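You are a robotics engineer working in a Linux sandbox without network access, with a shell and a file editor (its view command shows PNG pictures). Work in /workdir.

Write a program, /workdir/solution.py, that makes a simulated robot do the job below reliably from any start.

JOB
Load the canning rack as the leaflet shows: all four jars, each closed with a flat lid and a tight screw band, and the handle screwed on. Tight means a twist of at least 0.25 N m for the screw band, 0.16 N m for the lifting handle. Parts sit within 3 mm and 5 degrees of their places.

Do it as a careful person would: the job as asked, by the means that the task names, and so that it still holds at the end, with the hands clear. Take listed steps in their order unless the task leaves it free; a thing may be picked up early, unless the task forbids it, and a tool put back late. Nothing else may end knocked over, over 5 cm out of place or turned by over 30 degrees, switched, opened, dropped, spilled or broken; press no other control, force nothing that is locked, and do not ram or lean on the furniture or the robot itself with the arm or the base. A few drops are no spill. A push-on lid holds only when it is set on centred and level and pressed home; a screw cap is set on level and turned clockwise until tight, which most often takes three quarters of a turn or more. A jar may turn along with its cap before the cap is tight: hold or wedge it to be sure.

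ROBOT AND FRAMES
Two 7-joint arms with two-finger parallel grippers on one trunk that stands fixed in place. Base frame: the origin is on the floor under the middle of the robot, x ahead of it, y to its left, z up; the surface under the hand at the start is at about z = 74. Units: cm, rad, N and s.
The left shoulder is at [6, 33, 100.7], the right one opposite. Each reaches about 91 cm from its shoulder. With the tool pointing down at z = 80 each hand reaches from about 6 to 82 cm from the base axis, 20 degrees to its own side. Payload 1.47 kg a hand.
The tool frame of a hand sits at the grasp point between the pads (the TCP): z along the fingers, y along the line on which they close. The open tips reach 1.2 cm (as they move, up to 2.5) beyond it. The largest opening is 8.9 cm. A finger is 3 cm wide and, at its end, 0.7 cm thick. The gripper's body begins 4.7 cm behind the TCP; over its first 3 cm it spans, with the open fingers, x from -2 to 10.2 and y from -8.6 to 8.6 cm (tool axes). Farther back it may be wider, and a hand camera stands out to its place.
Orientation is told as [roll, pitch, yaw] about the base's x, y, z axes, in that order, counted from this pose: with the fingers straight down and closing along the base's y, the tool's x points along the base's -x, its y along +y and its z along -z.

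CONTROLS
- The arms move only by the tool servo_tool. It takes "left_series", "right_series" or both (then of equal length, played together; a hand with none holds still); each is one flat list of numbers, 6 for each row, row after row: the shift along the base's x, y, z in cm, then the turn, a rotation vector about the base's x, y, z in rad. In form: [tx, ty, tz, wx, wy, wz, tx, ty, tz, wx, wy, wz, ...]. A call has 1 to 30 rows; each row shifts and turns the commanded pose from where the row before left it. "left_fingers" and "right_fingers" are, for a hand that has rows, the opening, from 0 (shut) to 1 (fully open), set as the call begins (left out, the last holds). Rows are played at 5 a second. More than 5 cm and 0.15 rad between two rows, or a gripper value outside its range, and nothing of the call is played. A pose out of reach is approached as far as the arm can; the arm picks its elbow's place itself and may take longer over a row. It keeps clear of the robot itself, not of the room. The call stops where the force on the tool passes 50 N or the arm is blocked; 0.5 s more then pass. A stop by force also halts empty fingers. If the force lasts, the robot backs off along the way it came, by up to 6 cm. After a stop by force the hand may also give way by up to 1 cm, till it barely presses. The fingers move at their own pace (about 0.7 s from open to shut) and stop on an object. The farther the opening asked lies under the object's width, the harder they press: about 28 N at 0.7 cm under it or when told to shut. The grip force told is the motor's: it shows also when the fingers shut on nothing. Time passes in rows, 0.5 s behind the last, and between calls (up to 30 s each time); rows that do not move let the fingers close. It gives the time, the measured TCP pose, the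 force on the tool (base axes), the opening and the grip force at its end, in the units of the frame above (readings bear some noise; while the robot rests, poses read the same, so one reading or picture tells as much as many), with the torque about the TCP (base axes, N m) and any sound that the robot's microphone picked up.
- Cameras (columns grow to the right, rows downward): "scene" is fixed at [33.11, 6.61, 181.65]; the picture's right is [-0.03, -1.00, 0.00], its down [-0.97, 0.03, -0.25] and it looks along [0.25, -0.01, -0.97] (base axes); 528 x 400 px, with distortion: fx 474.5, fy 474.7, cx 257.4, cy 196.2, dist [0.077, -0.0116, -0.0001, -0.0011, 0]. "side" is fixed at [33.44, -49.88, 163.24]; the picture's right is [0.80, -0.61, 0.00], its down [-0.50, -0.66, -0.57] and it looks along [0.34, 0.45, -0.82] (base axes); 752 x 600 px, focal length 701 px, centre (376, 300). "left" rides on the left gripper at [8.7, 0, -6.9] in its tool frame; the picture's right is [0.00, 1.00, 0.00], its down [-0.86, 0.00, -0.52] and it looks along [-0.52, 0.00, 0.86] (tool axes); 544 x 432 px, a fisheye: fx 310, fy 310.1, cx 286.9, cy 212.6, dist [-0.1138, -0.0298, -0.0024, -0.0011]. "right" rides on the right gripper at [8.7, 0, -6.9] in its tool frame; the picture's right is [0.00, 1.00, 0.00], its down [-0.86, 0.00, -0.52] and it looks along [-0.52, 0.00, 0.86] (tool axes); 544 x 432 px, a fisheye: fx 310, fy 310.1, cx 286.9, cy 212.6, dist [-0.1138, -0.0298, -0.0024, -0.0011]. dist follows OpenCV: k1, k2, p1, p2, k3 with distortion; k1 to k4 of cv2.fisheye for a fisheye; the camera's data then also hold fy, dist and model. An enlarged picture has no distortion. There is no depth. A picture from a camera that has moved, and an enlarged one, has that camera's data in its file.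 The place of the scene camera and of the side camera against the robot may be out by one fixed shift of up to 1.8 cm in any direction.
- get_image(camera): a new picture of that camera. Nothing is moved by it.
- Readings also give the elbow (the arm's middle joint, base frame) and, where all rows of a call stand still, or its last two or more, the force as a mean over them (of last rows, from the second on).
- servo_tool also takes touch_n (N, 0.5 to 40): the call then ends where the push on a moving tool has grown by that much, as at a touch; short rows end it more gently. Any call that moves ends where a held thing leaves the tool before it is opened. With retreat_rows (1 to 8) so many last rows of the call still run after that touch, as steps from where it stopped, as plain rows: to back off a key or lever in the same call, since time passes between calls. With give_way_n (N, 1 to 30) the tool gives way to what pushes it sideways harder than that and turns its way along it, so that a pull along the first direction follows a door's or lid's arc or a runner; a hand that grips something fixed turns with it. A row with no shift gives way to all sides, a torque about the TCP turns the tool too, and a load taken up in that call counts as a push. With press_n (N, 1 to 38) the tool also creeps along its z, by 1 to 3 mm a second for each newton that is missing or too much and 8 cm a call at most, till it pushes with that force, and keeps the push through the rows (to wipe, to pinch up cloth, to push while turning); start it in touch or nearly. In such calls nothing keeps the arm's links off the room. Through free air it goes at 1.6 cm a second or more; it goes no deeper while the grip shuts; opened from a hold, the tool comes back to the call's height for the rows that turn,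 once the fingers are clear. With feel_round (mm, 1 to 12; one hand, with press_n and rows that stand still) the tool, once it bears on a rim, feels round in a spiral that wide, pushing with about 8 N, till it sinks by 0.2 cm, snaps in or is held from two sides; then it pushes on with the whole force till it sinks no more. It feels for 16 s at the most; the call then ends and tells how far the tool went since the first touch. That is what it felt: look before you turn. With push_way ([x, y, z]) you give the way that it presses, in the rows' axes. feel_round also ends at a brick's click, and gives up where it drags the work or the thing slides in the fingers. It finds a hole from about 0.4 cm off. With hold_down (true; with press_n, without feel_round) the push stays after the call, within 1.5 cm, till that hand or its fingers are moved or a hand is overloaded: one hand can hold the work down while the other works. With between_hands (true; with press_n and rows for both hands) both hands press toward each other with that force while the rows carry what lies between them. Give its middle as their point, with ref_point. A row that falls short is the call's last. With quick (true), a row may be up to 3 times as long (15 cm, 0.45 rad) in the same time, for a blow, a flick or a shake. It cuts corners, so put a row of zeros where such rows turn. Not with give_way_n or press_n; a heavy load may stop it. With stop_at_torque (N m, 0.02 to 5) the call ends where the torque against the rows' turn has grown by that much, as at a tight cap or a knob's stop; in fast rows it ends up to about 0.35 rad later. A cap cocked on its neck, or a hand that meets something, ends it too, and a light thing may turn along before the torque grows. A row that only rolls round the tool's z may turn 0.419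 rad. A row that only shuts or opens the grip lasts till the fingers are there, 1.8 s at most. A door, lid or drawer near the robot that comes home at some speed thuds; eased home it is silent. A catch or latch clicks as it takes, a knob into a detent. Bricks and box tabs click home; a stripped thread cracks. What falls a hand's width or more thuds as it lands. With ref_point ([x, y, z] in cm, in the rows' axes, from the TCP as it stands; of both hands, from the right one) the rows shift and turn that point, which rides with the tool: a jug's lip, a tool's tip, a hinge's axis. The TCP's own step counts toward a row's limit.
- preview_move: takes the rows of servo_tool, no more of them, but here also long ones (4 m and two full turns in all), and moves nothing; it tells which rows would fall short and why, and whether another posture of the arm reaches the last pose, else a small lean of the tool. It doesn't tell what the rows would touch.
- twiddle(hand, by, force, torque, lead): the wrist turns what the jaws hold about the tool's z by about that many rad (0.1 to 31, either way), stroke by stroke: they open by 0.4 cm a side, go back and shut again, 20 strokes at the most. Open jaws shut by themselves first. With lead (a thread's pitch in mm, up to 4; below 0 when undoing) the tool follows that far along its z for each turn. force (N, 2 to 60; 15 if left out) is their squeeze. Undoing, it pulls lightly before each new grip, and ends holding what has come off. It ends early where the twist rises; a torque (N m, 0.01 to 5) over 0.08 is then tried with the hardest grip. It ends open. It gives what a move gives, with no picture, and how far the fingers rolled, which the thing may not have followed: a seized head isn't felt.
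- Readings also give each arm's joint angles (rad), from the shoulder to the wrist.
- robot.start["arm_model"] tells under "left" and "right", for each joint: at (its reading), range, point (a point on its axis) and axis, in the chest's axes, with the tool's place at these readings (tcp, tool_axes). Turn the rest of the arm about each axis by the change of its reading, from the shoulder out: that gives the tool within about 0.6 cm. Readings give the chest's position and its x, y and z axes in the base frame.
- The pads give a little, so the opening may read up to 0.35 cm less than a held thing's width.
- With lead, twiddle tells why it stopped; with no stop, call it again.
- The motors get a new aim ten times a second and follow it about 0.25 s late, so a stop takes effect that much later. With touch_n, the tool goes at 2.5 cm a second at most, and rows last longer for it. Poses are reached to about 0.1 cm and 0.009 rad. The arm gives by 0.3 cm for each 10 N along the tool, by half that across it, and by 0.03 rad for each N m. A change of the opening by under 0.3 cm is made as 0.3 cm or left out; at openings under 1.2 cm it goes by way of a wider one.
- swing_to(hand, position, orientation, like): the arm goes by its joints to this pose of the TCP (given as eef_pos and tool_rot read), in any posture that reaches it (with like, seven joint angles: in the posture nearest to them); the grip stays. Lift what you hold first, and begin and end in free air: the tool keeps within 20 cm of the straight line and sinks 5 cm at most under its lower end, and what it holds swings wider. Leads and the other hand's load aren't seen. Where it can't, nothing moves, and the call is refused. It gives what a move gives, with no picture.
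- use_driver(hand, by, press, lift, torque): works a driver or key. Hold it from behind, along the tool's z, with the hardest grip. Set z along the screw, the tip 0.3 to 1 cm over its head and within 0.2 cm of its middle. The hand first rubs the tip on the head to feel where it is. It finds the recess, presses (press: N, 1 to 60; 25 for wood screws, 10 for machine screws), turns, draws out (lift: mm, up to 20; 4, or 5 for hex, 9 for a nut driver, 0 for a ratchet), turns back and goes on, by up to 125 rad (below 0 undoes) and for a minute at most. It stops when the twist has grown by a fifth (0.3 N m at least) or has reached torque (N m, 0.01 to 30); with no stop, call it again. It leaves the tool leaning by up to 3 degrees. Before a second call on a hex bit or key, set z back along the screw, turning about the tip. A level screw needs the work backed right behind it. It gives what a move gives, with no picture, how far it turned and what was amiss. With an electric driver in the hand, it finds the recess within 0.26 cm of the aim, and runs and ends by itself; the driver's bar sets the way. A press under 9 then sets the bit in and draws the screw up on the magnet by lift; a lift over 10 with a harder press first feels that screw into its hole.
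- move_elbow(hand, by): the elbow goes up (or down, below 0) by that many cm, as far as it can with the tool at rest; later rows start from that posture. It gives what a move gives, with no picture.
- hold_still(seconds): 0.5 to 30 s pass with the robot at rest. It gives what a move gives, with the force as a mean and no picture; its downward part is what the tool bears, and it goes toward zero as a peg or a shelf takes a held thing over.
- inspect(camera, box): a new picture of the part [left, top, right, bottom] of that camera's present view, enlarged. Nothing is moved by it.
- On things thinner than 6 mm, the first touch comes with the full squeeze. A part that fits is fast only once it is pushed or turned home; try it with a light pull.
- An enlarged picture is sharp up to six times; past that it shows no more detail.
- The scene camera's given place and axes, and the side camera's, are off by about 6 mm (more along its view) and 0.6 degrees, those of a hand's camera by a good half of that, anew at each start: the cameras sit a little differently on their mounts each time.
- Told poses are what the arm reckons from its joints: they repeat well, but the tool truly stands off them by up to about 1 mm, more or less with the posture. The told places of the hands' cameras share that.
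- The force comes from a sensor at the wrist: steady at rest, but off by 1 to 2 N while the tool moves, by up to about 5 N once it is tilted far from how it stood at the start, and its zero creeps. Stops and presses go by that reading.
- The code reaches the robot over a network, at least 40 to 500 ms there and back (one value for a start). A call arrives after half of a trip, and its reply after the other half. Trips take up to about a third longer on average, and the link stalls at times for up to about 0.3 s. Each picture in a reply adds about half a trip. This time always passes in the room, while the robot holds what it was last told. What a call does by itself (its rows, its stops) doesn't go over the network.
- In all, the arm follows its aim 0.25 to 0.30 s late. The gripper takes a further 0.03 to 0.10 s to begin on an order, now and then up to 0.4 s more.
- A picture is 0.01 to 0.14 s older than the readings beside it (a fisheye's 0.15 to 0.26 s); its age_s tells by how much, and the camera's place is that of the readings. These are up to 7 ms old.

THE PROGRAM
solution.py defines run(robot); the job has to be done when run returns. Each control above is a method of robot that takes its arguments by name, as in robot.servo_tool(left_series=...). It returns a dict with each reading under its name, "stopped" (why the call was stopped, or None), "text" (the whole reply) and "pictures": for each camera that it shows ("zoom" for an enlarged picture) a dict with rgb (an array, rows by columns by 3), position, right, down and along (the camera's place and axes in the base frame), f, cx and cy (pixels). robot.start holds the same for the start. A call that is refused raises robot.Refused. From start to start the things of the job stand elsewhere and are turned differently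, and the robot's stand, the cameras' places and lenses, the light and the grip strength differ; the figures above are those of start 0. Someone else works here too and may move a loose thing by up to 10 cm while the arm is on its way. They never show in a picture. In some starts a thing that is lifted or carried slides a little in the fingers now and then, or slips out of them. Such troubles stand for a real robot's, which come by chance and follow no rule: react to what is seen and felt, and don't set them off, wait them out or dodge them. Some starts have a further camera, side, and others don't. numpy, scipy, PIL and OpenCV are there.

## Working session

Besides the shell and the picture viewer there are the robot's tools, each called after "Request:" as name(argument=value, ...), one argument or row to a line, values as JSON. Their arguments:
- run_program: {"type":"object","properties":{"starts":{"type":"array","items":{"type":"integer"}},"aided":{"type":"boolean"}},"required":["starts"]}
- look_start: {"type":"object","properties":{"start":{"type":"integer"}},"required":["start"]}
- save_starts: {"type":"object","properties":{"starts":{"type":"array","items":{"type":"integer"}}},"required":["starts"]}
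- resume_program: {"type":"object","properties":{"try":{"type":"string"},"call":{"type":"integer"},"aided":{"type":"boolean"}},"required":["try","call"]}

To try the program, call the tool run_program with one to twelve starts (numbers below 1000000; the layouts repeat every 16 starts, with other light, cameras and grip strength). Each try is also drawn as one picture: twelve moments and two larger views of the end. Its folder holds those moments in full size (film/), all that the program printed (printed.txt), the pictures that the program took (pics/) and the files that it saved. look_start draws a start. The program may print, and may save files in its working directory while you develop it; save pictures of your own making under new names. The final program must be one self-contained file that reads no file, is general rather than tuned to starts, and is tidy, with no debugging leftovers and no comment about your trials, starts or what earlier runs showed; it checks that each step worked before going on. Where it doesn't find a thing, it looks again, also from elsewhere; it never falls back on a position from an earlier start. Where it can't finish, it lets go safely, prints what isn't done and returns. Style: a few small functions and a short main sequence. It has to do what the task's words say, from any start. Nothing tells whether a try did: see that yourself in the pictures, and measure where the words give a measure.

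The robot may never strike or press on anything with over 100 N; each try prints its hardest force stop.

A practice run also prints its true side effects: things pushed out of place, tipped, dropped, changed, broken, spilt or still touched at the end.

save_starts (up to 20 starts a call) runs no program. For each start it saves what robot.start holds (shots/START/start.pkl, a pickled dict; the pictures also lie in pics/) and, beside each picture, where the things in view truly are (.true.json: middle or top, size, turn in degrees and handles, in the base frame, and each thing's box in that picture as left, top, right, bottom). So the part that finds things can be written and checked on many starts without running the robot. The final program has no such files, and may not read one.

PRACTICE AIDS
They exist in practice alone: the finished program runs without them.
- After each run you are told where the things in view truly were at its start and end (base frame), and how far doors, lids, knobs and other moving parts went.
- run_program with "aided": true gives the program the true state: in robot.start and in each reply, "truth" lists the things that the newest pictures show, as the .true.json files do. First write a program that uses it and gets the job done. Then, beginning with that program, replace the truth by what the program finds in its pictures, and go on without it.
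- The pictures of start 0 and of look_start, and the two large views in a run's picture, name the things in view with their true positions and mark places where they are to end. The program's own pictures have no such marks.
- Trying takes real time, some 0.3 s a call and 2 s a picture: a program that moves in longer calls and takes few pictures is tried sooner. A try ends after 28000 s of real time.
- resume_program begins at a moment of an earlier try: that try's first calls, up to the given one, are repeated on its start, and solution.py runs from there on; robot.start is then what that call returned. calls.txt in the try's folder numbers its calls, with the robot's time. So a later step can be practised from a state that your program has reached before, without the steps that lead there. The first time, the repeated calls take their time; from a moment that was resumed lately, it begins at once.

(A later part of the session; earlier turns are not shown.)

View /workdir/v/last.png

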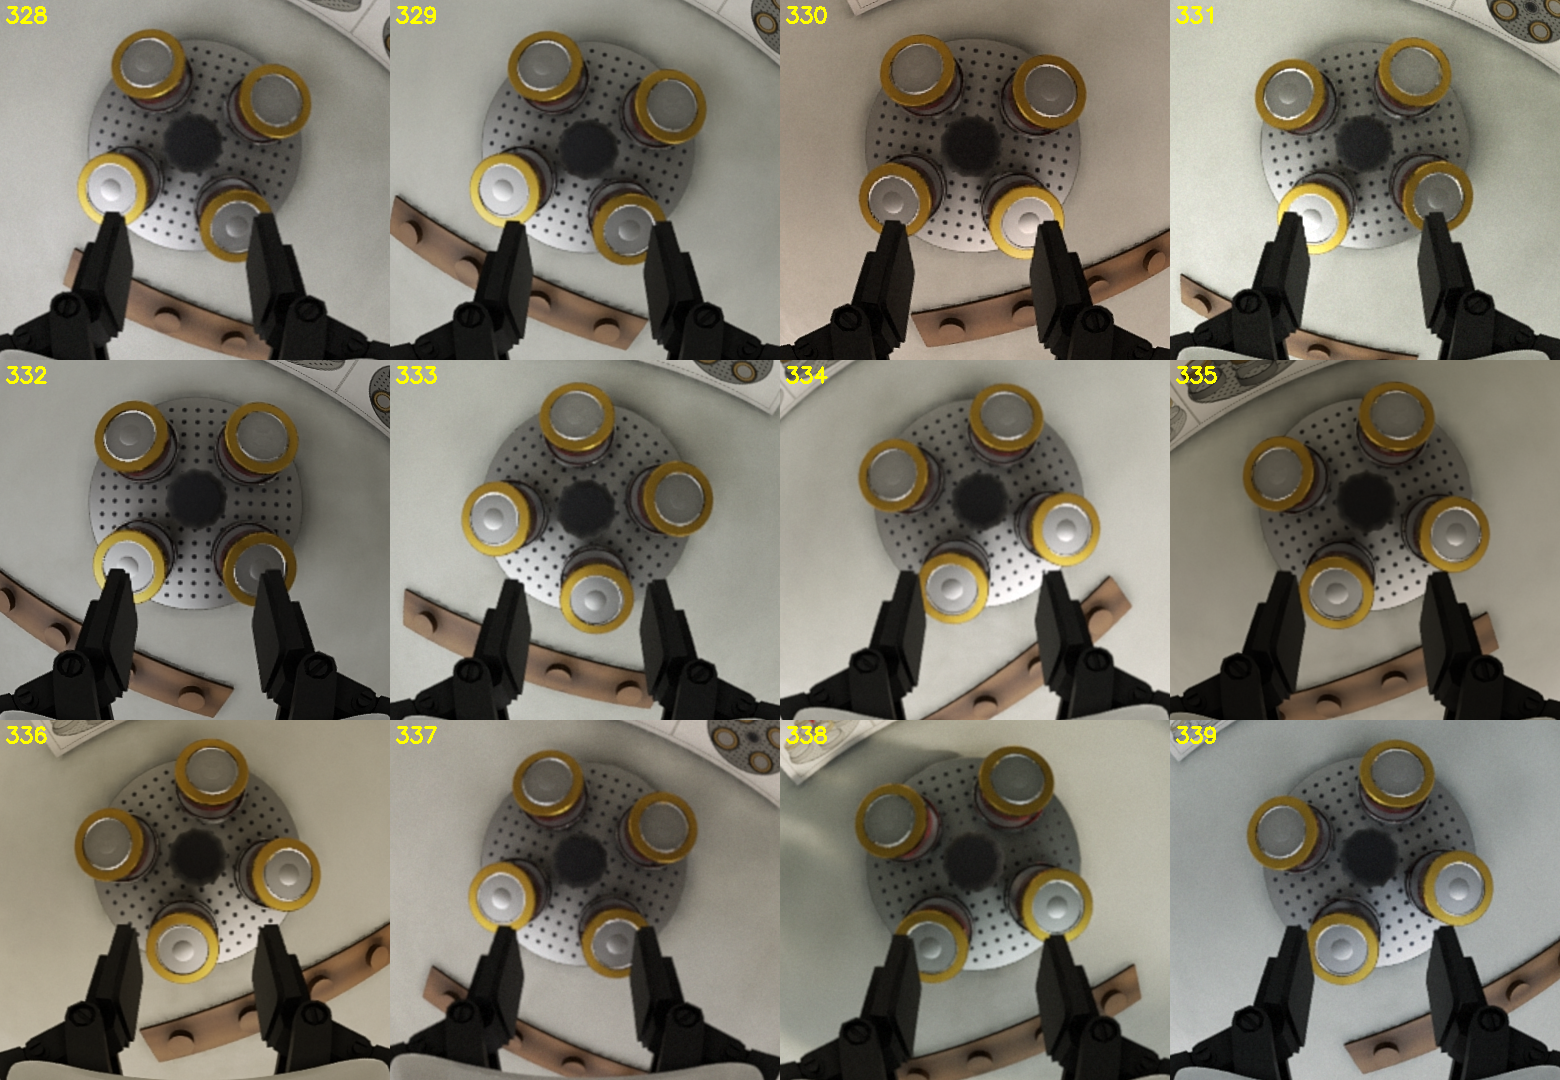

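Request:
run_program(
  starts=[40123,187654,263011,399998,451207,512345,588882,640016,703701,815151,876543,990010],
)

```text
start 40123: the program ran to its end; ended at 994 s after 483 calls; force stops 0; side effects: none; picture: runs/073_start40123/film.png
truly, at the start (base frame, cm): canning rack middle [72.6, -9.9, 75.4], turned 122.0 degrees; canning jar middle [39.9, -6.4, 77.3], turned -171.0 degrees; flat lid middle [48.3, 3.9, 76.2], turned -89.0 degrees; canning jar middle [55.1, 13.8, 77.3], turned 161.0 degrees; flat lid middle [48.5, -4.1, 76.2], turned -89.0 degrees; canning jar middle [68.5, 13.3, 77.3], turned -168.0 degrees; flat lid middle [48.7, -12.1, 76.2], turned -89.0 degrees; canning jar middle [80.3, 12.8, 77.3], turned -125.0 degrees; flat lid middle [48.8, -20.1, 76.2], turned -89.0 degrees; screw band middle [61.8, -29.7, 74.7], turned -11.0 degrees; screw band middle [66.7, -37.7, 74.7], turned -165.0 degrees; screw band middle [73.7, -48.6, 74.7], turned 84.0 degrees; screw band middle [80.4, -36.8, 74.7], turned -2.0 degrees; lifting handle middle [39.8, -34.6, 75.7], turned 53.0 degrees; lid stand middle [48.6, -8.1, 75.0], turned -89.0 degrees
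truly, at the end (base frame, cm): canning rack middle [72.8, -9.5, 75.4], turned 120.0 degrees; canning jar middle [71.1, -15.9, 78.2], turned 129.0 degrees; flat lid middle [66.4, -7.8, 81.5], turned -158.0 degrees; canning jar middle [66.4, -7.9, 78.2], turned 89.0 degrees; flat lid middle [74.5, -3.1, 81.5], turned 145.0 degrees; canning jar middle [79.2, -11.2, 78.2], turned 159.0 degrees; flat lid middle [79.2, -11.1, 81.5], turned -122.0 degrees; canning jar middle [74.4, -3.1, 78.2], turned 103.0 degrees; flat lid middle [71.1, -15.8, 81.5], turned -124.0 degrees; screw band middle [79.2, -11.2, 81.2], turned -108.0 degrees; screw band middle [71.1, -15.9, 81.2], turned 80.0 degrees; screw band middle [66.4, -7.9, 81.2], turned -27.0 degrees; screw band middle [74.4, -3.1, 81.2], turned 172.0 degrees; lifting handle middle [72.8, -9.5, 81.6], turned -158.0 degrees

start 187654: the program ran to its end; ended at 1030 s after 503 calls; force stops 0; side effects: none; picture: runs/073_start187654/film.png
truly, at the start (base frame, cm): canning rack middle [68.7, 4.6, 75.4], turned 12.0 degrees; canning jar middle [44.0, 3.6, 77.3], turned 152.0 degrees; flat lid middle [52.0, 12.0, 76.2], turned -90.0 degrees; canning jar middle [69.6, 28.2, 77.3], turned -75.0 degrees; flat lid middle [52.0, 4.0, 76.2], turned -90.0 degrees; canning jar middle [84.3, 28.5, 77.3], turned 62.0 degrees; flat lid middle [52.0, -4.0, 76.2], turned -90.0 degrees; canning jar middle [59.9, 25.1, 77.3], turned -123.0 degrees; flat lid middle [52.0, -12.0, 76.2], turned -90.0 degrees; screw band middle [69.9, -23.5, 74.7], turned 162.0 degrees; screw band middle [61.6, -39.7, 74.7], turned -120.0 degrees; screw band middle [68.8, -12.1, 74.7], turned -89.0 degrees; screw band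 middle [85.3, -34.2, 74.7], turned 178.0 degrees; lifting handle middle [79.8, -41.6, 75.7], turned -9.0 degrees; lid stand middle [52.0, 0.0, 75.0], turned -90.0 degrees
truly, at the end (base frame, cm): canning rack middle [69.2, 4.6, 75.4], turned 10.0 degrees; canning jar middle [65.4, -0.9, 78.2], turned 91.0 degrees; flat lid middle [73.0, 10.0, 81.5], turned -132.0 degrees; canning jar middle [74.6, 0.8, 78.2], turned -135.0 degrees; flat lid middle [74.7, 0.8, 81.5], turned -108.0 degrees; canning jar middle [63.8, 8.5, 78.2], turned -2.0 degrees; flat lid middle [65.4, -0.8, 81.5], turned -143.0 degrees; canning jar middle [73.0, 10.1, 78.2], turned 179.0 degrees; flat lid middle [63.8, 8.4, 81.5], turned -116.0 degrees; screw band middle [65.4, -0.9, 81.2], turned 39.0 degrees; screw band middle [63.8, 8.5, 81.2], turned 146.0 degrees; screw band middle [74.6, 0.8, 81.2], turned 142.0 degrees; screw band middle [73.0, 10.1, 81.2], turned 68.0 degrees; lifting handle middle [69.2, 4.6, 81.6], turned -113.0 degrees

start 263011: the program ran to its end; ended at 878 s after 461 calls; force stops 0; side effects: none; picture: runs/073_start263011/film.png
truly, at the start (base frame, cm): canning rack middle [67.7, 5.4, 75.4], turned 4.0 degrees; canning jar middle [37.5, -6.3, 77.3], turned -167.0 degrees; flat lid middle [48.3, 12.1, 76.2], turned -90.0 degrees; canning jar middle [69.1, 23.8, 77.3], turned -21.0 degrees; flat lid middle [48.3, 4.1, 76.2], turned -90.0 degrees; canning jar middle [80.8, 27.8, 77.3], turned -42.0 degrees; flat lid middle [48.3, -3.9, 76.2], turned -90.0 degrees; canning jar middle [56.8, 21.3, 77.3], turned 169.0 degrees; flat lid middle [48.3, -11.9, 76.2], turned -90.0 degrees; screw band middle [90.3, -35.4, 74.7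], turned 18.0 degrees; screw band middle [51.8, -21.3, 74.7], turned 97.0 degrees; screw band middle [71.9, -18.2, 74.7], turned 98.0 degrees; screw band middle [74.4, -26.7, 74.7], turned 70.0 degrees; lifting handle middle [59.4, -38.7, 75.7], turned 3.0 degrees; lid stand middle [48.3, 0.1, 75.0], turned -90.0 degrees
truly, at the end (base frame, cm): canning rack middle [67.5, 5.5, 75.4], turned 4.0 degrees; canning jar middle [62.4, 9.9, 78.2], turned 175.0 degrees; flat lid middle [71.8, 10.5, 81.5], turned -119.0 degrees; canning jar middle [72.5, 1.3, 78.2], turned -140.0 degrees; flat lid middle [72.5, 1.2, 81.5], turned 176.0 degrees; canning jar middle [71.7, 10.6, 78.2], turned -94.0 degrees; flat lid middle [63.2, 0.4, 81.5], turned -120.0 degrees; canning jar middle [63.2, 0.4, 78.2], turned 110.0 degrees; flat lid middle [62.4, 9.9, 81.5], turned -113.0 degrees; screw band middle [62.4, 9.9, 81.2], turned -90.0 degrees; screw band middle [63.2, 0.4, 81.2], turned -33.0 degrees; screw band middle [72.5, 1.3, 81.2], turned -58.0 degrees; screw band middle [71.7, 10.6, 81.2], turned -38.0 degrees; lifting handle middle [67.5, 5.5, 81.6], turned -160.0 degrees

start 399998: the program ran to its end; ended at 1034 s after 506 calls; force stops 0; side effects: none; picture: runs/073_start399998/film.png
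truly, at the start (base frame, cm): canning rack middle [67.3, 3.4, 75.4], turned -88.0 degrees; canning jar middle [80.1, 25.0, 77.3], turned -8.0 degrees; flat lid middle [43.9, 20.4, 76.2], turned -73.0 degrees; canning jar middle [61.6, 20.5, 77.3], turned -173.0 degrees; flat lid middle [46.2, 12.8, 76.2], turned -73.0 degrees; canning jar middle [71.4, 23.5, 77.3], turned 103.0 degrees; flat lid middle [48.5, 5.1, 76.2], turned -73.0 degrees; canning jar middle [68.8, 36.1, 77.3], turned 70.0 degrees; flat lid middle [50.8, -2.6, 76.2], turned -73.0 degrees; screw band middle [49.3, -29.1, 74.7], turned 52.0 degrees; screw band middle [77.6, -12.3, 74.7], turned 68.0 degrees; screw band middle [84.2, -23.2, 74.7], turned 118.0 degrees; screw band middle [61.7, -27.6, 74.7], turned 160.0 degrees; lifting handle middle [64.8, -17.8, 75.7], turned -170.0 degrees; lid stand middle [47.4, 8.9, 75.0], turned -73.0 degrees
truly, at the end (base frame, cm): canning rack middle [68.7, 3.2, 75.4], turned -97.0 degrees; canning jar middle [64.5, 8.4, 78.2], turned -84.0 degrees; flat lid middle [73.9, 7.4, 81.5], turned -110.0 degrees; canning jar middle [63.5, -0.9, 78.2], turned 121.0 degrees; flat lid middle [64.4, 8.4, 81.5], turned -130.0 degrees; canning jar middle [72.8, -2.0, 78.2], turned -60.0 degrees; flat lid middle [72.7, -2.1, 81.5], turned 123.0 degrees; canning jar middle [73.9, 7.4, 78.2], turned 10.0 degrees; flat lid middle [63.5, -0.8, 81.5], turned -139.0 degrees; screw band middle [73.9, 7.4, 81.2], turned -41.0 degrees; screw band middle [63.5, -0.9, 81.2], turned -59.0 degrees; screw band middle [72.8, -2.0, 81.2], turned -106.0 degrees; screw band middle [64.5, 8.4, 81.2], turned 36.0 degrees; lifting handle middle [68.7, 3.2, 81.6], turned -150.0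 degrees

start 451207: the program ran to its end; ended at 1083 s after 558 calls; force stops 0; side effects: none; picture: runs/073_start451207/film.png
truly, at the start (base frame, cm): canning rack middle [70.9, 4.4, 75.4], turned 176.0 degrees; canning jar middle [42.0, 18.9, 77.3], turned -108.0 degrees; flat lid middle [55.0, 8.4, 76.2], turned -95.0 degrees; canning jar middle [78.0, 31.0, 77.3], turned -52.0 degrees; flat lid middle [54.3, 0.4, 76.2], turned -95.0 degrees; canning jar middle [54.8, 20.8, 77.3], turned -174.0 degrees; flat lid middle [53.6, -7.6, 76.2], turned -95.0 degrees; canning jar middle [65.8, 26.7, 77.3], turned 51.0 degrees; flat lid middle [52.8, -15.5, 76.2], turned -95.0 degrees; screw band middle [70.8, -27.8, 74.7], turned -154.0 degrees; screw band middle [55.5, -26.4, 74.7], turned 24.0 degrees; screw band middle [74.9, -16.3, 74.7], turned -102.0 degrees; screw band middle [91.2, -36.8, 74.7], turned 163.0 degrees; lifting handle middle [53.2, -39.1, 75.7], turned 40.0 degrees; lid stand middle [53.9, -3.6, 75.0], turned -95.0 degrees
truly, at the end (base frame, cm): canning rack middle [73.0, 3.9, 75.4], turned 166.0 degrees; canning jar middle [69.4, 9.6, 78.2], turned -155.0 degrees; flat lid middle [67.3, 0.4, 81.5], turned -157.0 degrees; canning jar middle [78.6, 7.4, 78.2], turned -139.0 degrees; flat lid middle [76.4, -1.8, 81.5], turned -137.0 degrees; canning jar middle [67.2, 0.5, 78.2], turned 114.0 degrees; flat lid middle [78.7, 7.5, 81.5], turned -143.0 degrees; canning jar middle [76.4, -1.7, 78.2], turned -1.0 degrees; flat lid middle [69.4, 9.6, 81.5], turned -116.0 degrees; screw band middle [67.2, 0.5, 81.2], turned 80.0 degrees; screw band middle [78.6, 7.4, 81.2], turned -100.0 degrees; screw band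 middle [76.4, -1.7, 81.2], turned 139.0 degrees; screw band middle [69.4, 9.6, 81.2], turned 67.0 degrees; lifting handle middle [73.0, 3.9, 81.6], turned -103.0 degrees

start 512345: the program ran to its end; ended at 1113 s after 482 calls; force stops 0; side effects: none; picture: runs/073_start512345/film.png
truly, at the start (base frame, cm): canning rack middle [69.5, -3.9, 75.4], turned -173.0 degrees; canning jar middle [71.9, 32.4, 77.3], turned 129.0 degrees; flat lid middle [52.9, 10.0, 76.2], turned -90.0 degrees; canning jar middle [82.8, 23.0, 77.3], turned 154.0 degrees; flat lid middle [52.9, 2.0, 76.2], turned -90.0 degrees; canning jar middle [71.6, 20.7, 77.3], turned 118.0 degrees; flat lid middle [52.8, -6.0, 76.2], turned -90.0 degrees; canning jar middle [56.5, 26.9, 77.3], turned 93.0 degrees; flat lid middle [52.8, -14.0, 76.2], turned -90.0 degrees; screw band middle [38.2, -12.6, 74.7], turned -7.0 degrees; screw band middle [61.5, -48.0, 74.7], turned -166.0 degrees; screw band middle [89.3, -34.7, 74.7], turned -29.0 degrees; screw band middle [69.1, -36.2, 74.7], turned -32.0 degrees; lifting handle middle [78.6, -25.0, 75.7], turned -15.0 degrees; lid stand middle [52.9, -2.0, 75.0], turned -90.0 degrees
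truly, at the end (base frame, cm): canning rack middle [69.9, -3.8, 75.4], turned -174.0 degrees; canning jar middle [74.0, 1.5, 78.2], turned 90.0 degrees; flat lid middle [74.1, 1.6, 81.5], turned -105.0 degrees; canning jar middle [75.2, -8.0, 78.2], turned 21.0 degrees; flat lid middle [64.8, 0.3, 81.5], turned -115.0 degrees; canning jar middle [65.8, -9.0, 78.2], turned 47.0 degrees; flat lid middle [65.9, -9.0, 81.5], turned -149.0 degrees; canning jar middle [64.7, 0.3, 78.2], turned 41.0 degrees; flat lid middle [75.2, -8.0, 81.5], turned 156.0 degrees; screw band middle [64.7, 0.3, 81.2], turned -108.0 degrees; screw band middle [74.0, 1.5, 81.2], turned 125.0 degrees; screw band middle [75.2, -8.0, 81.2], turned 144.0 degrees; screw band middle [65.8, -9.0, 81.2], turned -152.0 degrees; lifting handle middle [69.9, -3.8, 81.6], turned -173.0 degrees

start 588882: the program ran to its end; ended at 987 s after 492 calls; force stops 0; side effects: none; picture: runs/073_start588882/film.png
truly, at the start (base frame, cm): canning rack middle [70.7, 2.4, 75.4], turned 174.0 degrees; canning jar middle [88.1, 30.2, 77.3], turned 174.0 degrees; flat lid middle [51.3, 19.0, 76.2], turned -91.0 degrees; canning jar middle [62.2, 18.6, 77.3], turned -87.0 degrees; flat lid middle [51.1, 11.0, 76.2], turned -91.0 degrees; canning jar middle [78.3, 26.1, 77.3], turned -52.0 degrees; flat lid middle [50.9, 3.0, 76.2], turned -91.0 degrees; canning jar middle [55.8, 28.1, 77.3], turned -81.0 degrees; flat lid middle [50.7, -5.0, 76.2], turned -91.0 degrees; screw band middle [76.5, -22.7, 74.7], turned 87.0 degrees; screw band middle [66.0, -23.8, 74.7], turned 171.0 degrees; screw band middle [59.6, -13.8, 74.7], turned -177.0 degrees; screw band middle [55.2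, -40.7, 74.7], turned -48.0 degrees; lifting handle middle [45.3, -20.2, 75.7], turned -160.0 degrees
truly, at the end (base frame, cm): canning rack middle [71.4, 2.0, 75.4], turned 169.0 degrees; canning jar middle [76.8, 5.7, 78.2], turned 116.0 degrees; flat lid middle [67.7, 7.4, 81.5], turned -132.0 degrees; canning jar middle [75.1, -3.5, 78.2], turned -134.0 degrees; flat lid middle [76.9, 5.7, 81.5], turned -123.0 degrees; canning jar middle [65.9, -1.8, 78.2], turned -138.0 degrees; flat lid middle [66.0, -1.7, 81.5], turned -162.0 degrees; canning jar middle [67.6, 7.5, 78.2], turned -133.0 degrees; flat lid middle [75.1, -3.4, 81.5], turned -123.0 degrees; screw band middle [76.8, 5.7, 81.2], turned -25.0 degrees; screw band middle [65.9, -1.8, 81.2], turned 34.0 degrees; screw band middle [75.1, -3.5, 81.2], turned 67.0 degrees; screw band middle [67.6, 7.5, 81.2], turned -134.0 degrees; lifting handle middle [71.4, 2.0, 81.6], turned -145.0 degrees

start 640016: the program ran to its end; ended at 1004 s after 542 calls; force stops 0; side effects: none; picture: runs/073_start640016/film.png
truly, at the start (base frame, cm): canning rack middle [69.5, 8.1, 75.4], turned 105.0 degrees; canning jar middle [70.3, 33.3, 77.3], turned -16.0 degrees; flat lid middle [52.0, 17.0, 76.2], turned -90.0 degrees; canning jar middle [66.4, 25.3, 77.3], turned -177.0 degrees; flat lid middle [52.0, 9.0, 76.2], turned -90.0 degrees; canning jar middle [79.8, 46.5, 77.3], turned 151.0 degrees; flat lid middle [52.0, 1.0, 76.2], turned -90.0 degrees; canning jar middle [86.8, 34.0, 77.3], turned 166.0 degrees; flat lid middle [52.0, -7.0, 76.2], turned -90.0 degrees; screw band middle [61.1, -14.5, 74.7], turned -176.0 degrees; screw band middle [80.7, -21.1, 74.7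], turned -177.0 degrees; screw band middle [42.1, -3.6, 74.7], turned 98.0 degrees; screw band middle [51.7, -17.6, 74.7], turned 9.0 degrees; lifting handle middle [63.0, -36.6, 75.7], turned 157.0 degrees; lid stand middle [52.0, 5.0, 75.0], turned -90.0 degrees
truly, at the end (base frame, cm): canning rack middle [69.8, 7.7, 75.4], turned 104.0 degrees; canning jar middle [75.5, 4.4, 78.2], turned -59.0 degrees; flat lid middle [64.0, 11.0, 81.5], turned -165.0 degrees; canning jar middle [66.3, 1.9, 78.2], turned 96.0 degrees; flat lid middle [75.6, 4.4, 81.5], turned -93.0 degrees; canning jar middle [73.2, 13.5, 78.2], turned 75.0 degrees; flat lid middle [66.4, 1.9, 81.5], turned -123.0 degrees; canning jar middle [64.0, 11.1, 78.2], turned 73.0 degrees; flat lid middle [73.2, 13.5, 81.5], turned -119.0 degrees; screw band middle [66.3, 1.9, 81.2], turned 60.0 degrees; screw band middle [75.5, 4.4, 81.2], turned 83.0 degrees; screw band middle [64.0, 11.1, 81.2], turned -49.0 degrees; screw band middle [73.2, 13.5, 81.2], turned -109.0 degrees; lifting handle middle [69.8, 7.7, 81.6], turned -152.0 degrees

start 703701: the program ran to its end; ended at 1163 s after 527 calls; force stops 0; side effects: none; picture: runs/073_start703701/film.png
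truly, at the start (base frame, cm): canning rack middle [70.4, -6.7, 75.4], turned -2.0 degrees; canning jar middle [60.3, 16.3, 77.3], turned 67.0 degrees; flat lid middle [49.9, 6.7, 76.2], turned -90.0 degrees; canning jar middle [65.0, 29.3, 77.3], turned 100.0 degrees; flat lid middle [50.0, -1.3, 76.2], turned -90.0 degrees; canning jar middle [39.3, -5.8, 77.3], turned 139.0 degrees; flat lid middle [50.0, -9.3, 76.2], turned -90.0 degrees; canning jar middle [75.1, 17.2, 77.3], turned -9.0 degrees; flat lid middle [50.0, -17.3, 76.2], turned -90.0 degrees; screw band middle [55.8, -36.1, 74.7], turned 65.0 degrees; screw band middle [66.3, -31.4, 74.7], turned -62.0 degrees; screw band middle [79.4, -28.9, 74.7], turned 76.0 degrees; screw band middle [55.2, -27.1, 74.7], turned 150.0 degrees; lifting handle middle [80.4, -44.7, 75.7], turned 102.0 degrees; lid stand middle [50.0, -5.3, 75.0], turned -90.0 degrees
truly, at the end (base frame, cm): canning rack middle [70.9, -6.6, 75.4], turned -3.0 degrees; canning jar middle [75.8, -2.0, 78.2], turned 16.0 degrees; flat lid middle [66.4, -1.6, 81.5], turned -167.0 degrees; canning jar middle [66.3, -1.7, 78.2], turned 10.0 degrees; flat lid middle [75.8, -2.0, 81.5], turned -135.0 degrees; canning jar middle [66.0, -11.2, 78.2], turned 81.0 degrees; flat lid middle [66.1, -11.1, 81.5], turned -140.0 degrees; canning jar middle [75.4, -11.5, 78.2], turned -77.0 degrees; flat lid middle [75.4, -11.4, 81.5], turned -156.0 degrees; screw band middle [66.0, -11.2, 81.2], turned -49.0 degrees; screw band middle [75.8, -2.0, 81.2], turned -170.0 degrees; screw band middle [75.4, -11.5, 81.2], turned -55.0 degrees; screw band middle [66.3, -1.7, 81.2], turned 11.0 degrees; lifting handle middle [70.9, -6.6, 81.6], turned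 -131.0 degrees

start 815151: the program ran to its end; ended at 1044 s after 553 calls; force stops 0; side effects: none; picture: runs/073_start815151/film.png
truly, at the start (base frame, cm): canning rack middle [72.9, 7.9, 75.4], turned 98.0 degrees; canning jar middle [77.0, 36.7, 77.3], turned 71.0 degrees; flat lid middle [53.8, 27.5, 76.2], turned -84.0 degrees; canning jar middle [64.7, 25.3, 77.3], turned -90.0 degrees; flat lid middle [54.6, 19.5, 76.2], turned -84.0 degrees; canning jar middle [60.1, 40.0, 77.3], turned 85.0 degrees; flat lid middle [55.4, 11.5, 76.2], turned -84.0 degrees; canning jar middle [43.0, 22.9, 77.3], turned 108.0 degrees; flat lid middle [56.1, 3.6, 76.2], turned -84.0 degrees; screw band middle [40.6, 9.6, 74.7], turned 61.0 degrees; screw band middle [69.7, -33.0, 74.7], turned -35.0 degrees; screw band middle [60.5, -9.0, 74.7], turned -180.0 degrees; screw band middle [85.9, -21.3, 74.7], turned -18.0 degrees; lifting handle middle [46.3, -8.4, 75.7], turned -25.0 degrees; lid stand middle [55.0, 15.5, 75.0], turned -84.0 degrees
truly, at the end (base frame, cm): canning rack middle [73.9, 7.5, 75.4], turned 96.0 degrees; canning jar middle [69.6, 2.3, 78.2], turned -1.0 degrees; flat lid middle [68.7, 11.8, 81.5], turned -137.0 degrees; canning jar middle [79.1, 3.3, 78.2], turned 96.0 degrees; flat lid middle [78.0, 12.6, 81.5], turned 173.0 degrees; canning jar middle [78.1, 12.6, 78.2], turned -50.0 degrees; flat lid middle [69.7, 2.3, 81.5], turned -127.0 degrees; canning jar middle [68.7, 11.7, 78.2], turned 65.0 degrees; flat lid middle [79.0, 3.2, 81.5], turned 118.0 degrees; screw band middle [78.1, 12.6, 81.2], turned -130.0 degrees; screw band middle [68.7, 11.7, 81.2], turned -136.0 degrees; screw band middle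 [79.1, 3.3, 81.2], turned -65.0 degrees; screw band middle [69.6, 2.3, 81.2], turned -140.0 degrees; lifting handle middle [73.9, 7.5, 81.6], turned -122.0 degrees

start 876543: the program ran to its end; ended at 1108 s after 498 calls; force stops 0; side effects: none; picture: runs/073_start876543/film.png
truly, at the start (base frame, cm): canning rack middle [72.9, 7.9, 75.4], turned 98.0 degrees; canning jar middle [77.0, 36.7, 77.3], turned 71.0 degrees; flat lid middle [53.8, 27.5, 76.2], turned -84.0 degrees; canning jar middle [64.7, 25.3, 77.3], turned -90.0 degrees; flat lid middle [54.6, 19.5, 76.2], turned -84.0 degrees; canning jar middle [60.1, 40.0, 77.3], turned 85.0 degrees; flat lid middle [55.4, 11.5, 76.2], turned -84.0 degrees; canning jar middle [43.0, 22.9, 77.3], turned 108.0 degrees; flat lid middle [56.1, 3.6, 76.2], turned -84.0 degrees; screw band middle [40.6, 9.6, 74.7], turned 61.0 degrees; screw band middle [69.7, -33.0, 74.7], turned -35.0 degrees; screw band middle [60.5, -9.0, 74.7], turned -180.0 degrees; screw band middle [85.9, -21.3, 74.7], turned -18.0 degrees; lifting handle middle [46.3, -8.4, 75.7], turned -25.0 degrees; lid stand middle [55.0, 15.5, 75.0], turned -84.0 degrees
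truly, at the end (base frame, cm): canning rack middle [74.5, 7.0, 75.4], turned 96.0 degrees; canning jar middle [78.6, 12.2, 78.2], turned -47.0 degrees; flat lid middle [69.2, 11.1, 81.5], turned -135.0 degrees; canning jar middle [79.6, 2.9, 78.2], turned -134.0 degrees; flat lid middle [78.6, 12.1, 81.5], turned -173.0 degrees; canning jar middle [69.2, 11.1, 78.2], turned 22.0 degrees; flat lid middle [70.4, 1.8, 81.5], turned -125.0 degrees; canning jar middle [70.3, 1.8, 78.2], turned 55.0 degrees; flat lid middle [79.7, 2.9, 81.5], turned -110.0 degrees; screw band middle [78.6, 12.2, 81.2], turned -117.0 degrees; screw band middle [69.2, 11.1, 81.2], turned -132.0 degrees; screw band middle [79.6, 2.9, 81.2], turned 69.0 degrees; screw band middle [70.3, 1.8, 81.2], turned -144.0 degrees; lifting handle middle [74.5, 7.0, 81.6], turned -122.0 degrees

start 990010: the program ran to its end; ended at 1098 s after 539 calls; force stops 0; side effects: none; picture: runs/073_start990010/film.png
truly, at the start (base frame, cm): canning rack middle [69.5, 13.6, 75.4], turned 157.0 degrees; canning jar middle [42.9, 20.3, 77.3], turned 97.0 degrees; flat lid middle [51.6, 21.7, 76.2], turned -91.0 degrees; canning jar middle [74.3, 32.1, 77.3], turned 110.0 degrees; flat lid middle [51.4, 13.7, 76.2], turned -91.0 degrees; canning jar middle [60.4, 32.0, 77.3], turned 83.0 degrees; flat lid middle [51.3, 5.7, 76.2], turned -91.0 degrees; canning jar middle [82.9, 37.9, 77.3], turned 20.0 degrees; flat lid middle [51.1, -2.2, 76.2], turned -91.0 degrees; screw band middle [81.8, -32.5, 74.7], turned 28.0 degrees; screw band middle [52.9, -13.1, 74.7], turned -4.0 degrees; screw band middle [68.9, -37.2, 74.7], turned 100.0 degrees; screw band middle [56.8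, -33.8, 74.7], turned -83.0 degrees; lifting handle middle [67.8, -17.9, 75.7], turned 59.0 degrees; lid stand middle [51.4, 9.7, 75.0], turned -91.0 degrees
truly, at the end (base frame, cm): canning rack middle [70.0, 13.8, 75.4], turned 153.0 degrees; canning jar middle [67.9, 20.1, 78.2], turned 52.0 degrees; flat lid middle [76.3, 15.8, 81.5], turned 118.0 degrees; canning jar middle [72.1, 7.5, 78.2], turned 55.0 degrees; flat lid middle [63.8, 11.7, 81.5], turned -94.0 degrees; canning jar middle [63.7, 11.7, 78.2], turned 30.0 degrees; flat lid middle [72.2, 7.5, 81.5], turned -103.0 degrees; canning jar middle [76.3, 15.9, 78.2], turned -150.0 degrees; flat lid middle [67.9, 20.1, 81.5], turned -121.0 degrees; screw band middle [76.3, 15.9, 81.2], turned 175.0 degrees; screw band middle [72.1, 7.5, 81.2], turned -113.0 degrees; screw band middle [67.9, 20.1, 81.2], turned -5.0 degrees; screw band middle [63.7, 11.7, 81.2], turned -177.0 degrees; lifting handle middle [70.0, 13.8, 81.6], turned -116.0 degrees
```

```bash
cd /workdir && cat > dev/slips.py <<'E'
import glob,sys
for d in sorted(glob.glob('runs/07[23]_*')):
    C=[l.split() for l in open(d+'/calls.txt')]
    fs=sorted([f.split('/')[-1][:-4] for f in glob.glob(d+'/pics/*.png') if '/000_' not in f],key=lambda f:int(f.split('_')[0]))
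    cams=iter(f.split('_')[1] for f in fs); s=''
    for c in C:
        k=c[-1]
        s+={'servo_tool':'.','swing_to':'w'}.get(k) or {'scene':'S','side':'D','left':'L','right':'R'}[next(cams)]
    import re
    runs=re.sub(r'\.+',lambda m:str(len(m[0])),s)
    fixed=[(i+1,fs[sum(ch in 'SDLR' for ch in s[:i])]) for i,ch in enumerate(s) if ch in 'SD' and i>24]
    first=runs[runs.index('SS')+2:][:130] if 'SS' in runs else runs[:150]
    print(d[9:],[f for _,f in fixed],'\n   ',first)
E
python3 dev/slips.py
```

```text
start328 ['389_scene'] 
    S1R4R4R1w1L4L4L1L4L5L1L4L4L1w1R4R4R1R4R4R1R4R4R1R4R4R1R4R4R1R6R6R8R15R1R4R4R1R6R6R6R8R11R1R4R4R1R6R6R8R11R1R4R4R1R6R6R6R8R13R1wS1R
start329 ['093_scene', '425_scene'] 
    SD1L4L4L1L4L4L1L4L4L1L6L1L1wS1L1L4L4L1w1R4R4R1R4R4R1R1w1L4L4L1L4L4L1w1R4R4R1R6R6R8R13R1R4R4R1R1R6R6R6R8R11R1w1L4L5L1w1R6R6R8R17R1R
start330 ['434_scene'] 
    S1L4L4L1L4L4L1L4L4L1L4L4L1L4L4L1L4L4L1L4L4L1L4L4L1L4L4L1L6L6L6w3R17R1R4R4R1w1L6L6L8L17L1w1R4R4R1w1L6L6L8L19L17L1w1R4R4R1w1L6L6L8L1
start331 ['408_scene', '436_side'] 
    S1L4L4L1w1R4R4R1R4R4R1R4R4R1R4R4R1R4R4R1R4R4R1R4R4R1R4R4R1R6R6R6R8R14R1R4R4R1R6R6R8R12R1R4R4R1R6R6R6R8R19R11R1R4R4R1R6R6R6w3L12L1w
start332 ['411_scene'] 
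    S1R4R4R1R4R4R1w1L4L4L1L1L4L4L1w1R4R4R1R4R4R1R4R4R1w1L4L4L1w1R4R4R1R6R6R8R13R1R4R4R1R6R6R6R8R17R1R4R4R1R6R6R6w3L17L1w1R4R4R1w1L6L6L
start333 ['403_scene'] 
    S1R4R4R1R4R4R1R4R4R1w1L4L4L1w1R4R4R1R4R4R1R4R4R1R4R4R1R4R4R1R6R6R6R8R14R1R4R4R1R6R6R8R11R1R4R4R1R6R6R6R6R8R17R1R4R4R1R6R6R8R15R1wS
start334 ['434_scene'] 
    S1L4L4L1L4L4L1L4L4L1L4L4L1w1R4R4R1R4R4R1w1L4L4L1L4L4L6L1w1R4R4R1R6R6R8R13R1R4R4R1R6R6R6R6w3L16L1w1R4R4R1w1L6L6L8L17L1L4L5L1L7L4L5L
start335 ['497_scene'] 
    S1L4L4L1L4L4L1L4L4L1L4L4L1L4L4L1L4L4L1L4L4L1L4L4L1L4L4L1L6L6L6L6L8L17L6L6L6L6L8L17L1w1R4R4R1w1L6L6L8L14L1L4L4w1L1L6L6L6L8L19L17L1w
start336 ['401_scene'] 
    S1L4L4L1L4L4L1L4L4L1L4L4L1L4L4L1L4L4L1L4L4L1L4L4L1w1R4R4R1w1L6L6L8L11L1w1R4R4R1R1w1L6L6L6L8L17L1L4L4L1L6L6L8L15L1L4L5L1L6L6L8L17L1
start337 ['477_scene'] 
    S1R4R4R1w1L4L4L1L4L4L1L4L4L1w1R4R4R1R4R4R1R4R4R1w1L4L4L1w1R4R4R1R6R6R8R14R1R4R4R1R6R6R6R8R15R1R4R4R1R6R6R8R17R1R4R4R1w1L6L6L6L6L8L
start338 ['417_scene'] 
    S1R4R4R1w1L4L4L1L4L4L1L5L1L4L5L1w1R4R4R1R4R4R1w1L4L4L1L4L4L1w1R4R4R1R6R6R6R8R12R1R4R4R1R6R6R8R16R1R4R4R1w1L6L6L6L8L17L1w1R4R4R1w1L
start339 ['417_scene'] 
    S1L4L4L1L4L4L1L4L4L1L4L5L1L4L4L6L1L4L4L1L4L4L1L4L4L1w1R5R1R4R4R1w1L6L6L6L8L17L1w1R4R4R1w1L6L6L8L11L1w1R4R4R1w1L6L6L8L13L1w1R4R5R1w
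start187654 ['428_scene'] 
    S1L4L4L1w1R4R4R1w1L4L4L1L4L5L1L4L4L1w1R4R4R1w1L4L4L1L4L4L1w1R4R4R1w1L6L6L6L8L17w3R10R1R4R4R1R6R6R8R15R1R4R4R1w1L6L6L8L17L1w1R4R4R1
start263011 ['393_scene'] 
    S1L4L4L1L4L4L1L4L4L1L4L4L1L4L4L1L4L4L1L4L4L1L4L4L1w1R4R4R1w1L6L6L6L8L12L1w1R4R4R1w1L6L6L8L12L1w1R4R4R1w1L6L6L8L13L1w1R4R4R1w1L6L6L
start399998 ['440_scene'] 
    S1L4L4L1L4L5L1L4L4L1L4L4L1w1R4R4R1R4R4R1w1L4L4L1L4L4L1w1R4R4R1R6R6R8R13R1R4R4R1R6R6R6R8R19R17R1R4R4R1w1L6L6L8L17w3R15R1w1L4L4L1L6L
start40123 ['042_scene', '420_scene'] 
    S1L5L1wS1L1w1R4R4R1R4R4R1w1L4L4L1w1R4R4R1R4R4R1R4R4R1R4R4R1R4R4R1R4R4R1R6R6R6R8R13R1R4R4R1R6R6R8R12R1R4R4R1R1R6R1R6R1R6R1R8R17R1R4
start451207 ['478_scene'] 
    S1L4L4L1L4L4L1L4L4L1L1L4L5L1w1R4R4R1w1L4L4L1L4L4L1L4L4L1w1R4R4R1R6R6R6R8R19R17R1R4R4R1w1L6L6L8L13L1L4L5L1L6L6L6L8L19L19L17L1w1R4R5
start512345 ['406_scene'] 
    S1L4L4L1L4L4L1L4L4L1L4L4L1w1R4R4R1R4R4R1R1w1L4L4L1L4L4L1w1R4R4R1R6R6R8R17R1R4R4R1R6R6R6R8R12R1w1L4L4L1L6L6L8L12L1w1R4R4R1w1L6L6L6L
start588882 ['414_scene'] 
    S1R5R1w1L4L4L1L4L4L1L4L4L1L4L5L1w1R4R4R1R4R4R1w1L4L4L1L4L4L1w1R4R4R1R6R6R6R8R12R1R4R4R1R6R6R8R17R1R4R4R1w1L6L6L6L8L17L1w1R4R4R1w1L
start640016 ['479_scene'] 
    S1L4L4L1L4L4L1L4L4L1L4L4L1L4L4L1L4L4L1L4L4L1L4L4L1w1R4R4R1w1L6L6L8L17L1w1R4R4R1R1w1L1L6L1L6L1L6L1L8L17L1L4L4L1L6w1L6L8L19L19L19L17
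start703701 ['146_scene', '283_scene', '284_side', '453_scene'] 
    S1L4L4L1w1R4R5R1R4R4R1w1L4L4L1w1R4R4R1R4R4R1R4R4R1R1wS1R4R4R1R4R4R1R6R6R8R16R1R4R4R1R6R6R8R17R1wSD1R1R4R4R1R6R6R6R8R17w3L11L1w1R4R
start815151 ['055_scene', '483_scene'] 
    S1L4L4L1L5L1wS1L1L4L4w1L1L4L4L1L4L4w1L1L4L4L1L4L4L1L4L4L1L4L4L1L4L4L1L6L6L6L6L8L17L6L6L6L6L8L17L1w1R4R4R1w1L6L6L8L11L1L4L4w1L1L6L6
start876543 ['420_scene'] 
    S1L5L1L4L4L1L4L4L1L4L4L1L4L5L1L4L4L1L4L4L1L4L4L1L4L4L1L4L4L1L6L6L6L6L8L17L1w1R4R4R1w1L6L6L8L17L1L4L4w1L1L6L6L6L8L11L1w1R4R4R1w1L6L
start990010 ['464_scene'] 
    SD1L4L4L1L4L4L1L4L4L1L4L4L1L4L4L1L4L4L1L4L4L6L6L1L4L4L1L4L4L1L6L6L6w3R12R1R4R4R1w1L6L6L8L12L1w1R4R5R1R1w1L6L6L8L19L19L19L11L1w1R4R
```

```bash
cd /workdir && cmp dev/main.py solution.py && echo same && wc -l solution.py && python3 dev/slips.py | tail -40; cat dev/picrow.py; ls runs | tail -30
```

```text
same
963 solution.py
start332 ['411_scene'] 
    S1R4R4R1R4R4R1w1L4L4L1L1L4L4L1w1R4R4R1R4R4R1R4R4R1w1L4L4L1w1R4R4R1R6R6R8R13R1R4R4R1R6R6R6R8R17R1R4R4R1R6R6R6w3L17L1w1R4R4R1w1L6L6L
start333 ['403_scene'] 
    S1R4R4R1R4R4R1R4R4R1w1L4L4L1w1R4R4R1R4R4R1R4R4R1R4R4R1R4R4R1R6R6R6R8R14R1R4R4R1R6R6R8R11R1R4R4R1R6R6R6R6R8R17R1R4R4R1R6R6R8R15R1wS
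start334 ['434_scene'] 
    S1L4L4L1L4L4L1L4L4L1L4L4L1w1R4R4R1R4R4R1w1L4L4L1L4L4L6L1w1R4R4R1R6R6R8R13R1R4R4R1R6R6R6R6w3L16L1w1R4R4R1w1L6L6L8L17L1L4L5L1L7L4L5L
start335 ['497_scene'] 
    S1L4L4L1L4L4L1L4L4L1L4L4L1L4L4L1L4L4L1L4L4L1L4L4L1L4L4L1L6L6L6L6L8L17L6L6L6L6L8L17L1w1R4R4R1w1L6L6L8L14L1L4L4w1L1L6L6L6L8L19L17L1w
start336 ['401_scene'] 
    S1L4L4L1L4L4L1L4L4L1L4L4L1L4L4L1L4L4L1L4L4L1L4L4L1w1R4R4R1w1L6L6L8L11L1w1R4R4R1R1w1L6L6L6L8L17L1L4L4L1L6L6L8L15L1L4L5L1L6L6L8L17L1
start337 ['477_scene'] 
    S1R4R4R1w1L4L4L1L4L4L1L4L4L1w1R4R4R1R4R4R1R4R4R1w1L4L4L1w1R4R4R1R6R6R8R14R1R4R4R1R6R6R6R8R15R1R4R4R1R6R6R8R17R1R4R4R1w1L6L6L6L6L8L
start338 ['417_scene'] 
    S1R4R4R1w1L4L4L1L4L4L1L5L1L4L5L1w1R4R4R1R4R4R1w1L4L4L1L4L4L1w1R4R4R1R6R6R6R8R12R1R4R4R1R6R6R8R16R1R4R4R1w1L6L6L6L8L17L1w1R4R4R1w1L
start339 ['417_scene'] 
    S1L4L4L1L4L4L1L4L4L1L4L5L1L4L4L6L1L4L4L1L4L4L1L4L4L1w1R5R1R4R4R1w1L6L6L6L8L17L1w1R4R4R1w1L6L6L8L11L1w1R4R4R1w1L6L6L8L13L1w1R4R5R1w
start187654 ['428_scene'] 
    S1L4L4L1w1R4R4R1w1L4L4L1L4L5L1L4L4L1w1R4R4R1w1L4L4L1L4L4L1w1R4R4R1w1L6L6L6L8L17w3R10R1R4R4R1R6R6R8R15R1R4R4R1w1L6L6L8L17L1w1R4R4R1
start263011 ['393_scene'] 
    S1L4L4L1L4L4L1L4L4L1L4L4L1L4L4L1L4L4L1L4L4L1L4L4L1w1R4R4R1w1L6L6L6L8L12L1w1R4R4R1w1L6L6L8L12L1w1R4R4R1w1L6L6L8L13L1w1R4R4R1w1L6L6L
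start399998 ['440_scene'] 
    S1L4L4L1L4L5L1L4L4L1L4L4L1w1R4R4R1R4R4R1w1L4L4L1L4L4L1w1R4R4R1R6R6R8R13R1R4R4R1R6R6R6R8R19R17R1R4R4R1w1L6L6L8L17w3R15R1w1L4L4L1L6L
start40123 ['042_scene', '420_scene'] 
    S1L5L1wS1L1w1R4R4R1R4R4R1w1L4L4L1w1R4R4R1R4R4R1R4R4R1R4R4R1R4R4R1R4R4R1R6R6R6R8R13R1R4R4R1R6R6R8R12R1R4R4R1R1R6R1R6R1R6R1R8R17R1R4
start451207 ['478_scene'] 
    S1L4L4L1L4L4L1L4L4L1L1L4L5L1w1R4R4R1w1L4L4L1L4L4L1L4L4L1w1R4R4R1R6R6R6R8R19R17R1R4R4R1w1L6L6L8L13L1L4L5L1L6L6L6L8L19L19L17L1w1R4R5
start512345 ['406_scene'] 
    S1L4L4L1L4L4L1L4L4L1L4L4L1w1R4R4R1R4R4R1R1w1L4L4L1L4L4L1w1R4R4R1R6R6R8R17R1R4R4R1R6R6R6R8R12R1w1L4L4L1L6L6L8L12L1w1R4R4R1w1L6L6L6L
start588882 ['414_scene'] 
    S1R5R1w1L4L4L1L4L4L1L4L4L1L4L5L1w1R4R4R1R4R4R1w1L4L4L1L4L4L1w1R4R4R1R6R6R6R8R12R1R4R4R1R6R6R8R17R1R4R4R1w1L6L6L6L8L17L1w1R4R4R1w1L
start640016 ['479_scene'] 
    S1L4L4L1L4L4L1L4L4L1L4L4L1L4L4L1L4L4L1L4L4L1L4L4L1w1R4R4R1w1L6L6L8L17L1w1R4R4R1R1w1L1L6L1L6L1L6L1L8L17L1L4L4L1L6w1L6L8L19L19L19L17
start703701 ['146_scene', '283_scene', '284_side', '453_scene'] 
    S1L4L4L1w1R4R5R1R4R4R1w1L4L4L1w1R4R4R1R4R4R1R4R4R1R1wS1R4R4R1R4R4R1R6R6R8R16R1R4R4R1R6R6R8R17R1wSD1R1R4R4R1R6R6R6R8R17w3L11L1w1R4R
start815151 ['055_scene', '483_scene'] 
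    S1L4L4L1L5L1wS1L1L4L4w1L1L4L4L1L4L4w1L1L4L4L1L4L4L1L4L4L1L4L4L1L4L4L1L6L6L6L6L8L17L6L6L6L6L8L17L1w1R4R4R1w1L6L6L8L11L1L4L4w1L1L6L6
start876543 ['420_scene'] 
    S1L5L1L4L4L1L4L4L1L4L4L1L4L5L1L4L4L1L4L4L1L4L4L1L4L4L1L4L4L1L6L6L6L6L8L17L1w1R4R4R1w1L6L6L8L17L1L4L4w1L1L6L6L6L8L11L1w1R4R4R1w1L6L
start990010 ['464_scene'] 
    SD1L4L4L1L4L4L1L4L4L1L4L4L1L4L4L1L4L4L1L4L4L6L6L1L4L4L1L4L4L1L6L6L6w3R12R1R4R4R1w1L6L6L8L12L1w1R4R5R1R1w1L6L6L8L19L19L19L11L1w1R4R
import sys,glob,cv2,numpy as np
T=[]
for spec in sys.argv[2:]:
    run,a,b=spec.split(':')
    fs=sorted(glob.glob(f'runs/{run}/pics/*.png'),key=lambda f:int(f.split('/')[-1].split('_')[0]))
    fs=[f for f in fs if not f.split('/')[-1].startswith('000')]
    for f in fs[int(a):int(b)]:
        im=cv2.resize(cv2.imread(f),(320,254),interpolation=cv2.INTER_AREA); cv2.putText(im,run[-3:]+' '+f.split('/')[-1][:-4],(5,18),0,.55,(0,255,255),2); T.append(im)
c=int(sys.argv[1]); T+=[0*T[0]]*(-len(T)%c)
cv2.imwrite('v/a.png',np.vstack([np.hstack(T[i:i+c]) for i in range(0,len(T),c)]))
069_start325
069_start326
069_start327
070_start319
071_start319
071_start4
072_start328
072_start329
072_start330
072_start331
072_start332
072_start333
072_start334
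072_start335
072_start336
072_start337
072_start338
072_start339
073_start187654
073_start263011
073_start399998
073_start40123
073_start451207
073_start512345
073_start588882
073_start640016
073_start703701
073_start815151
073_start876543
073_start990010
```

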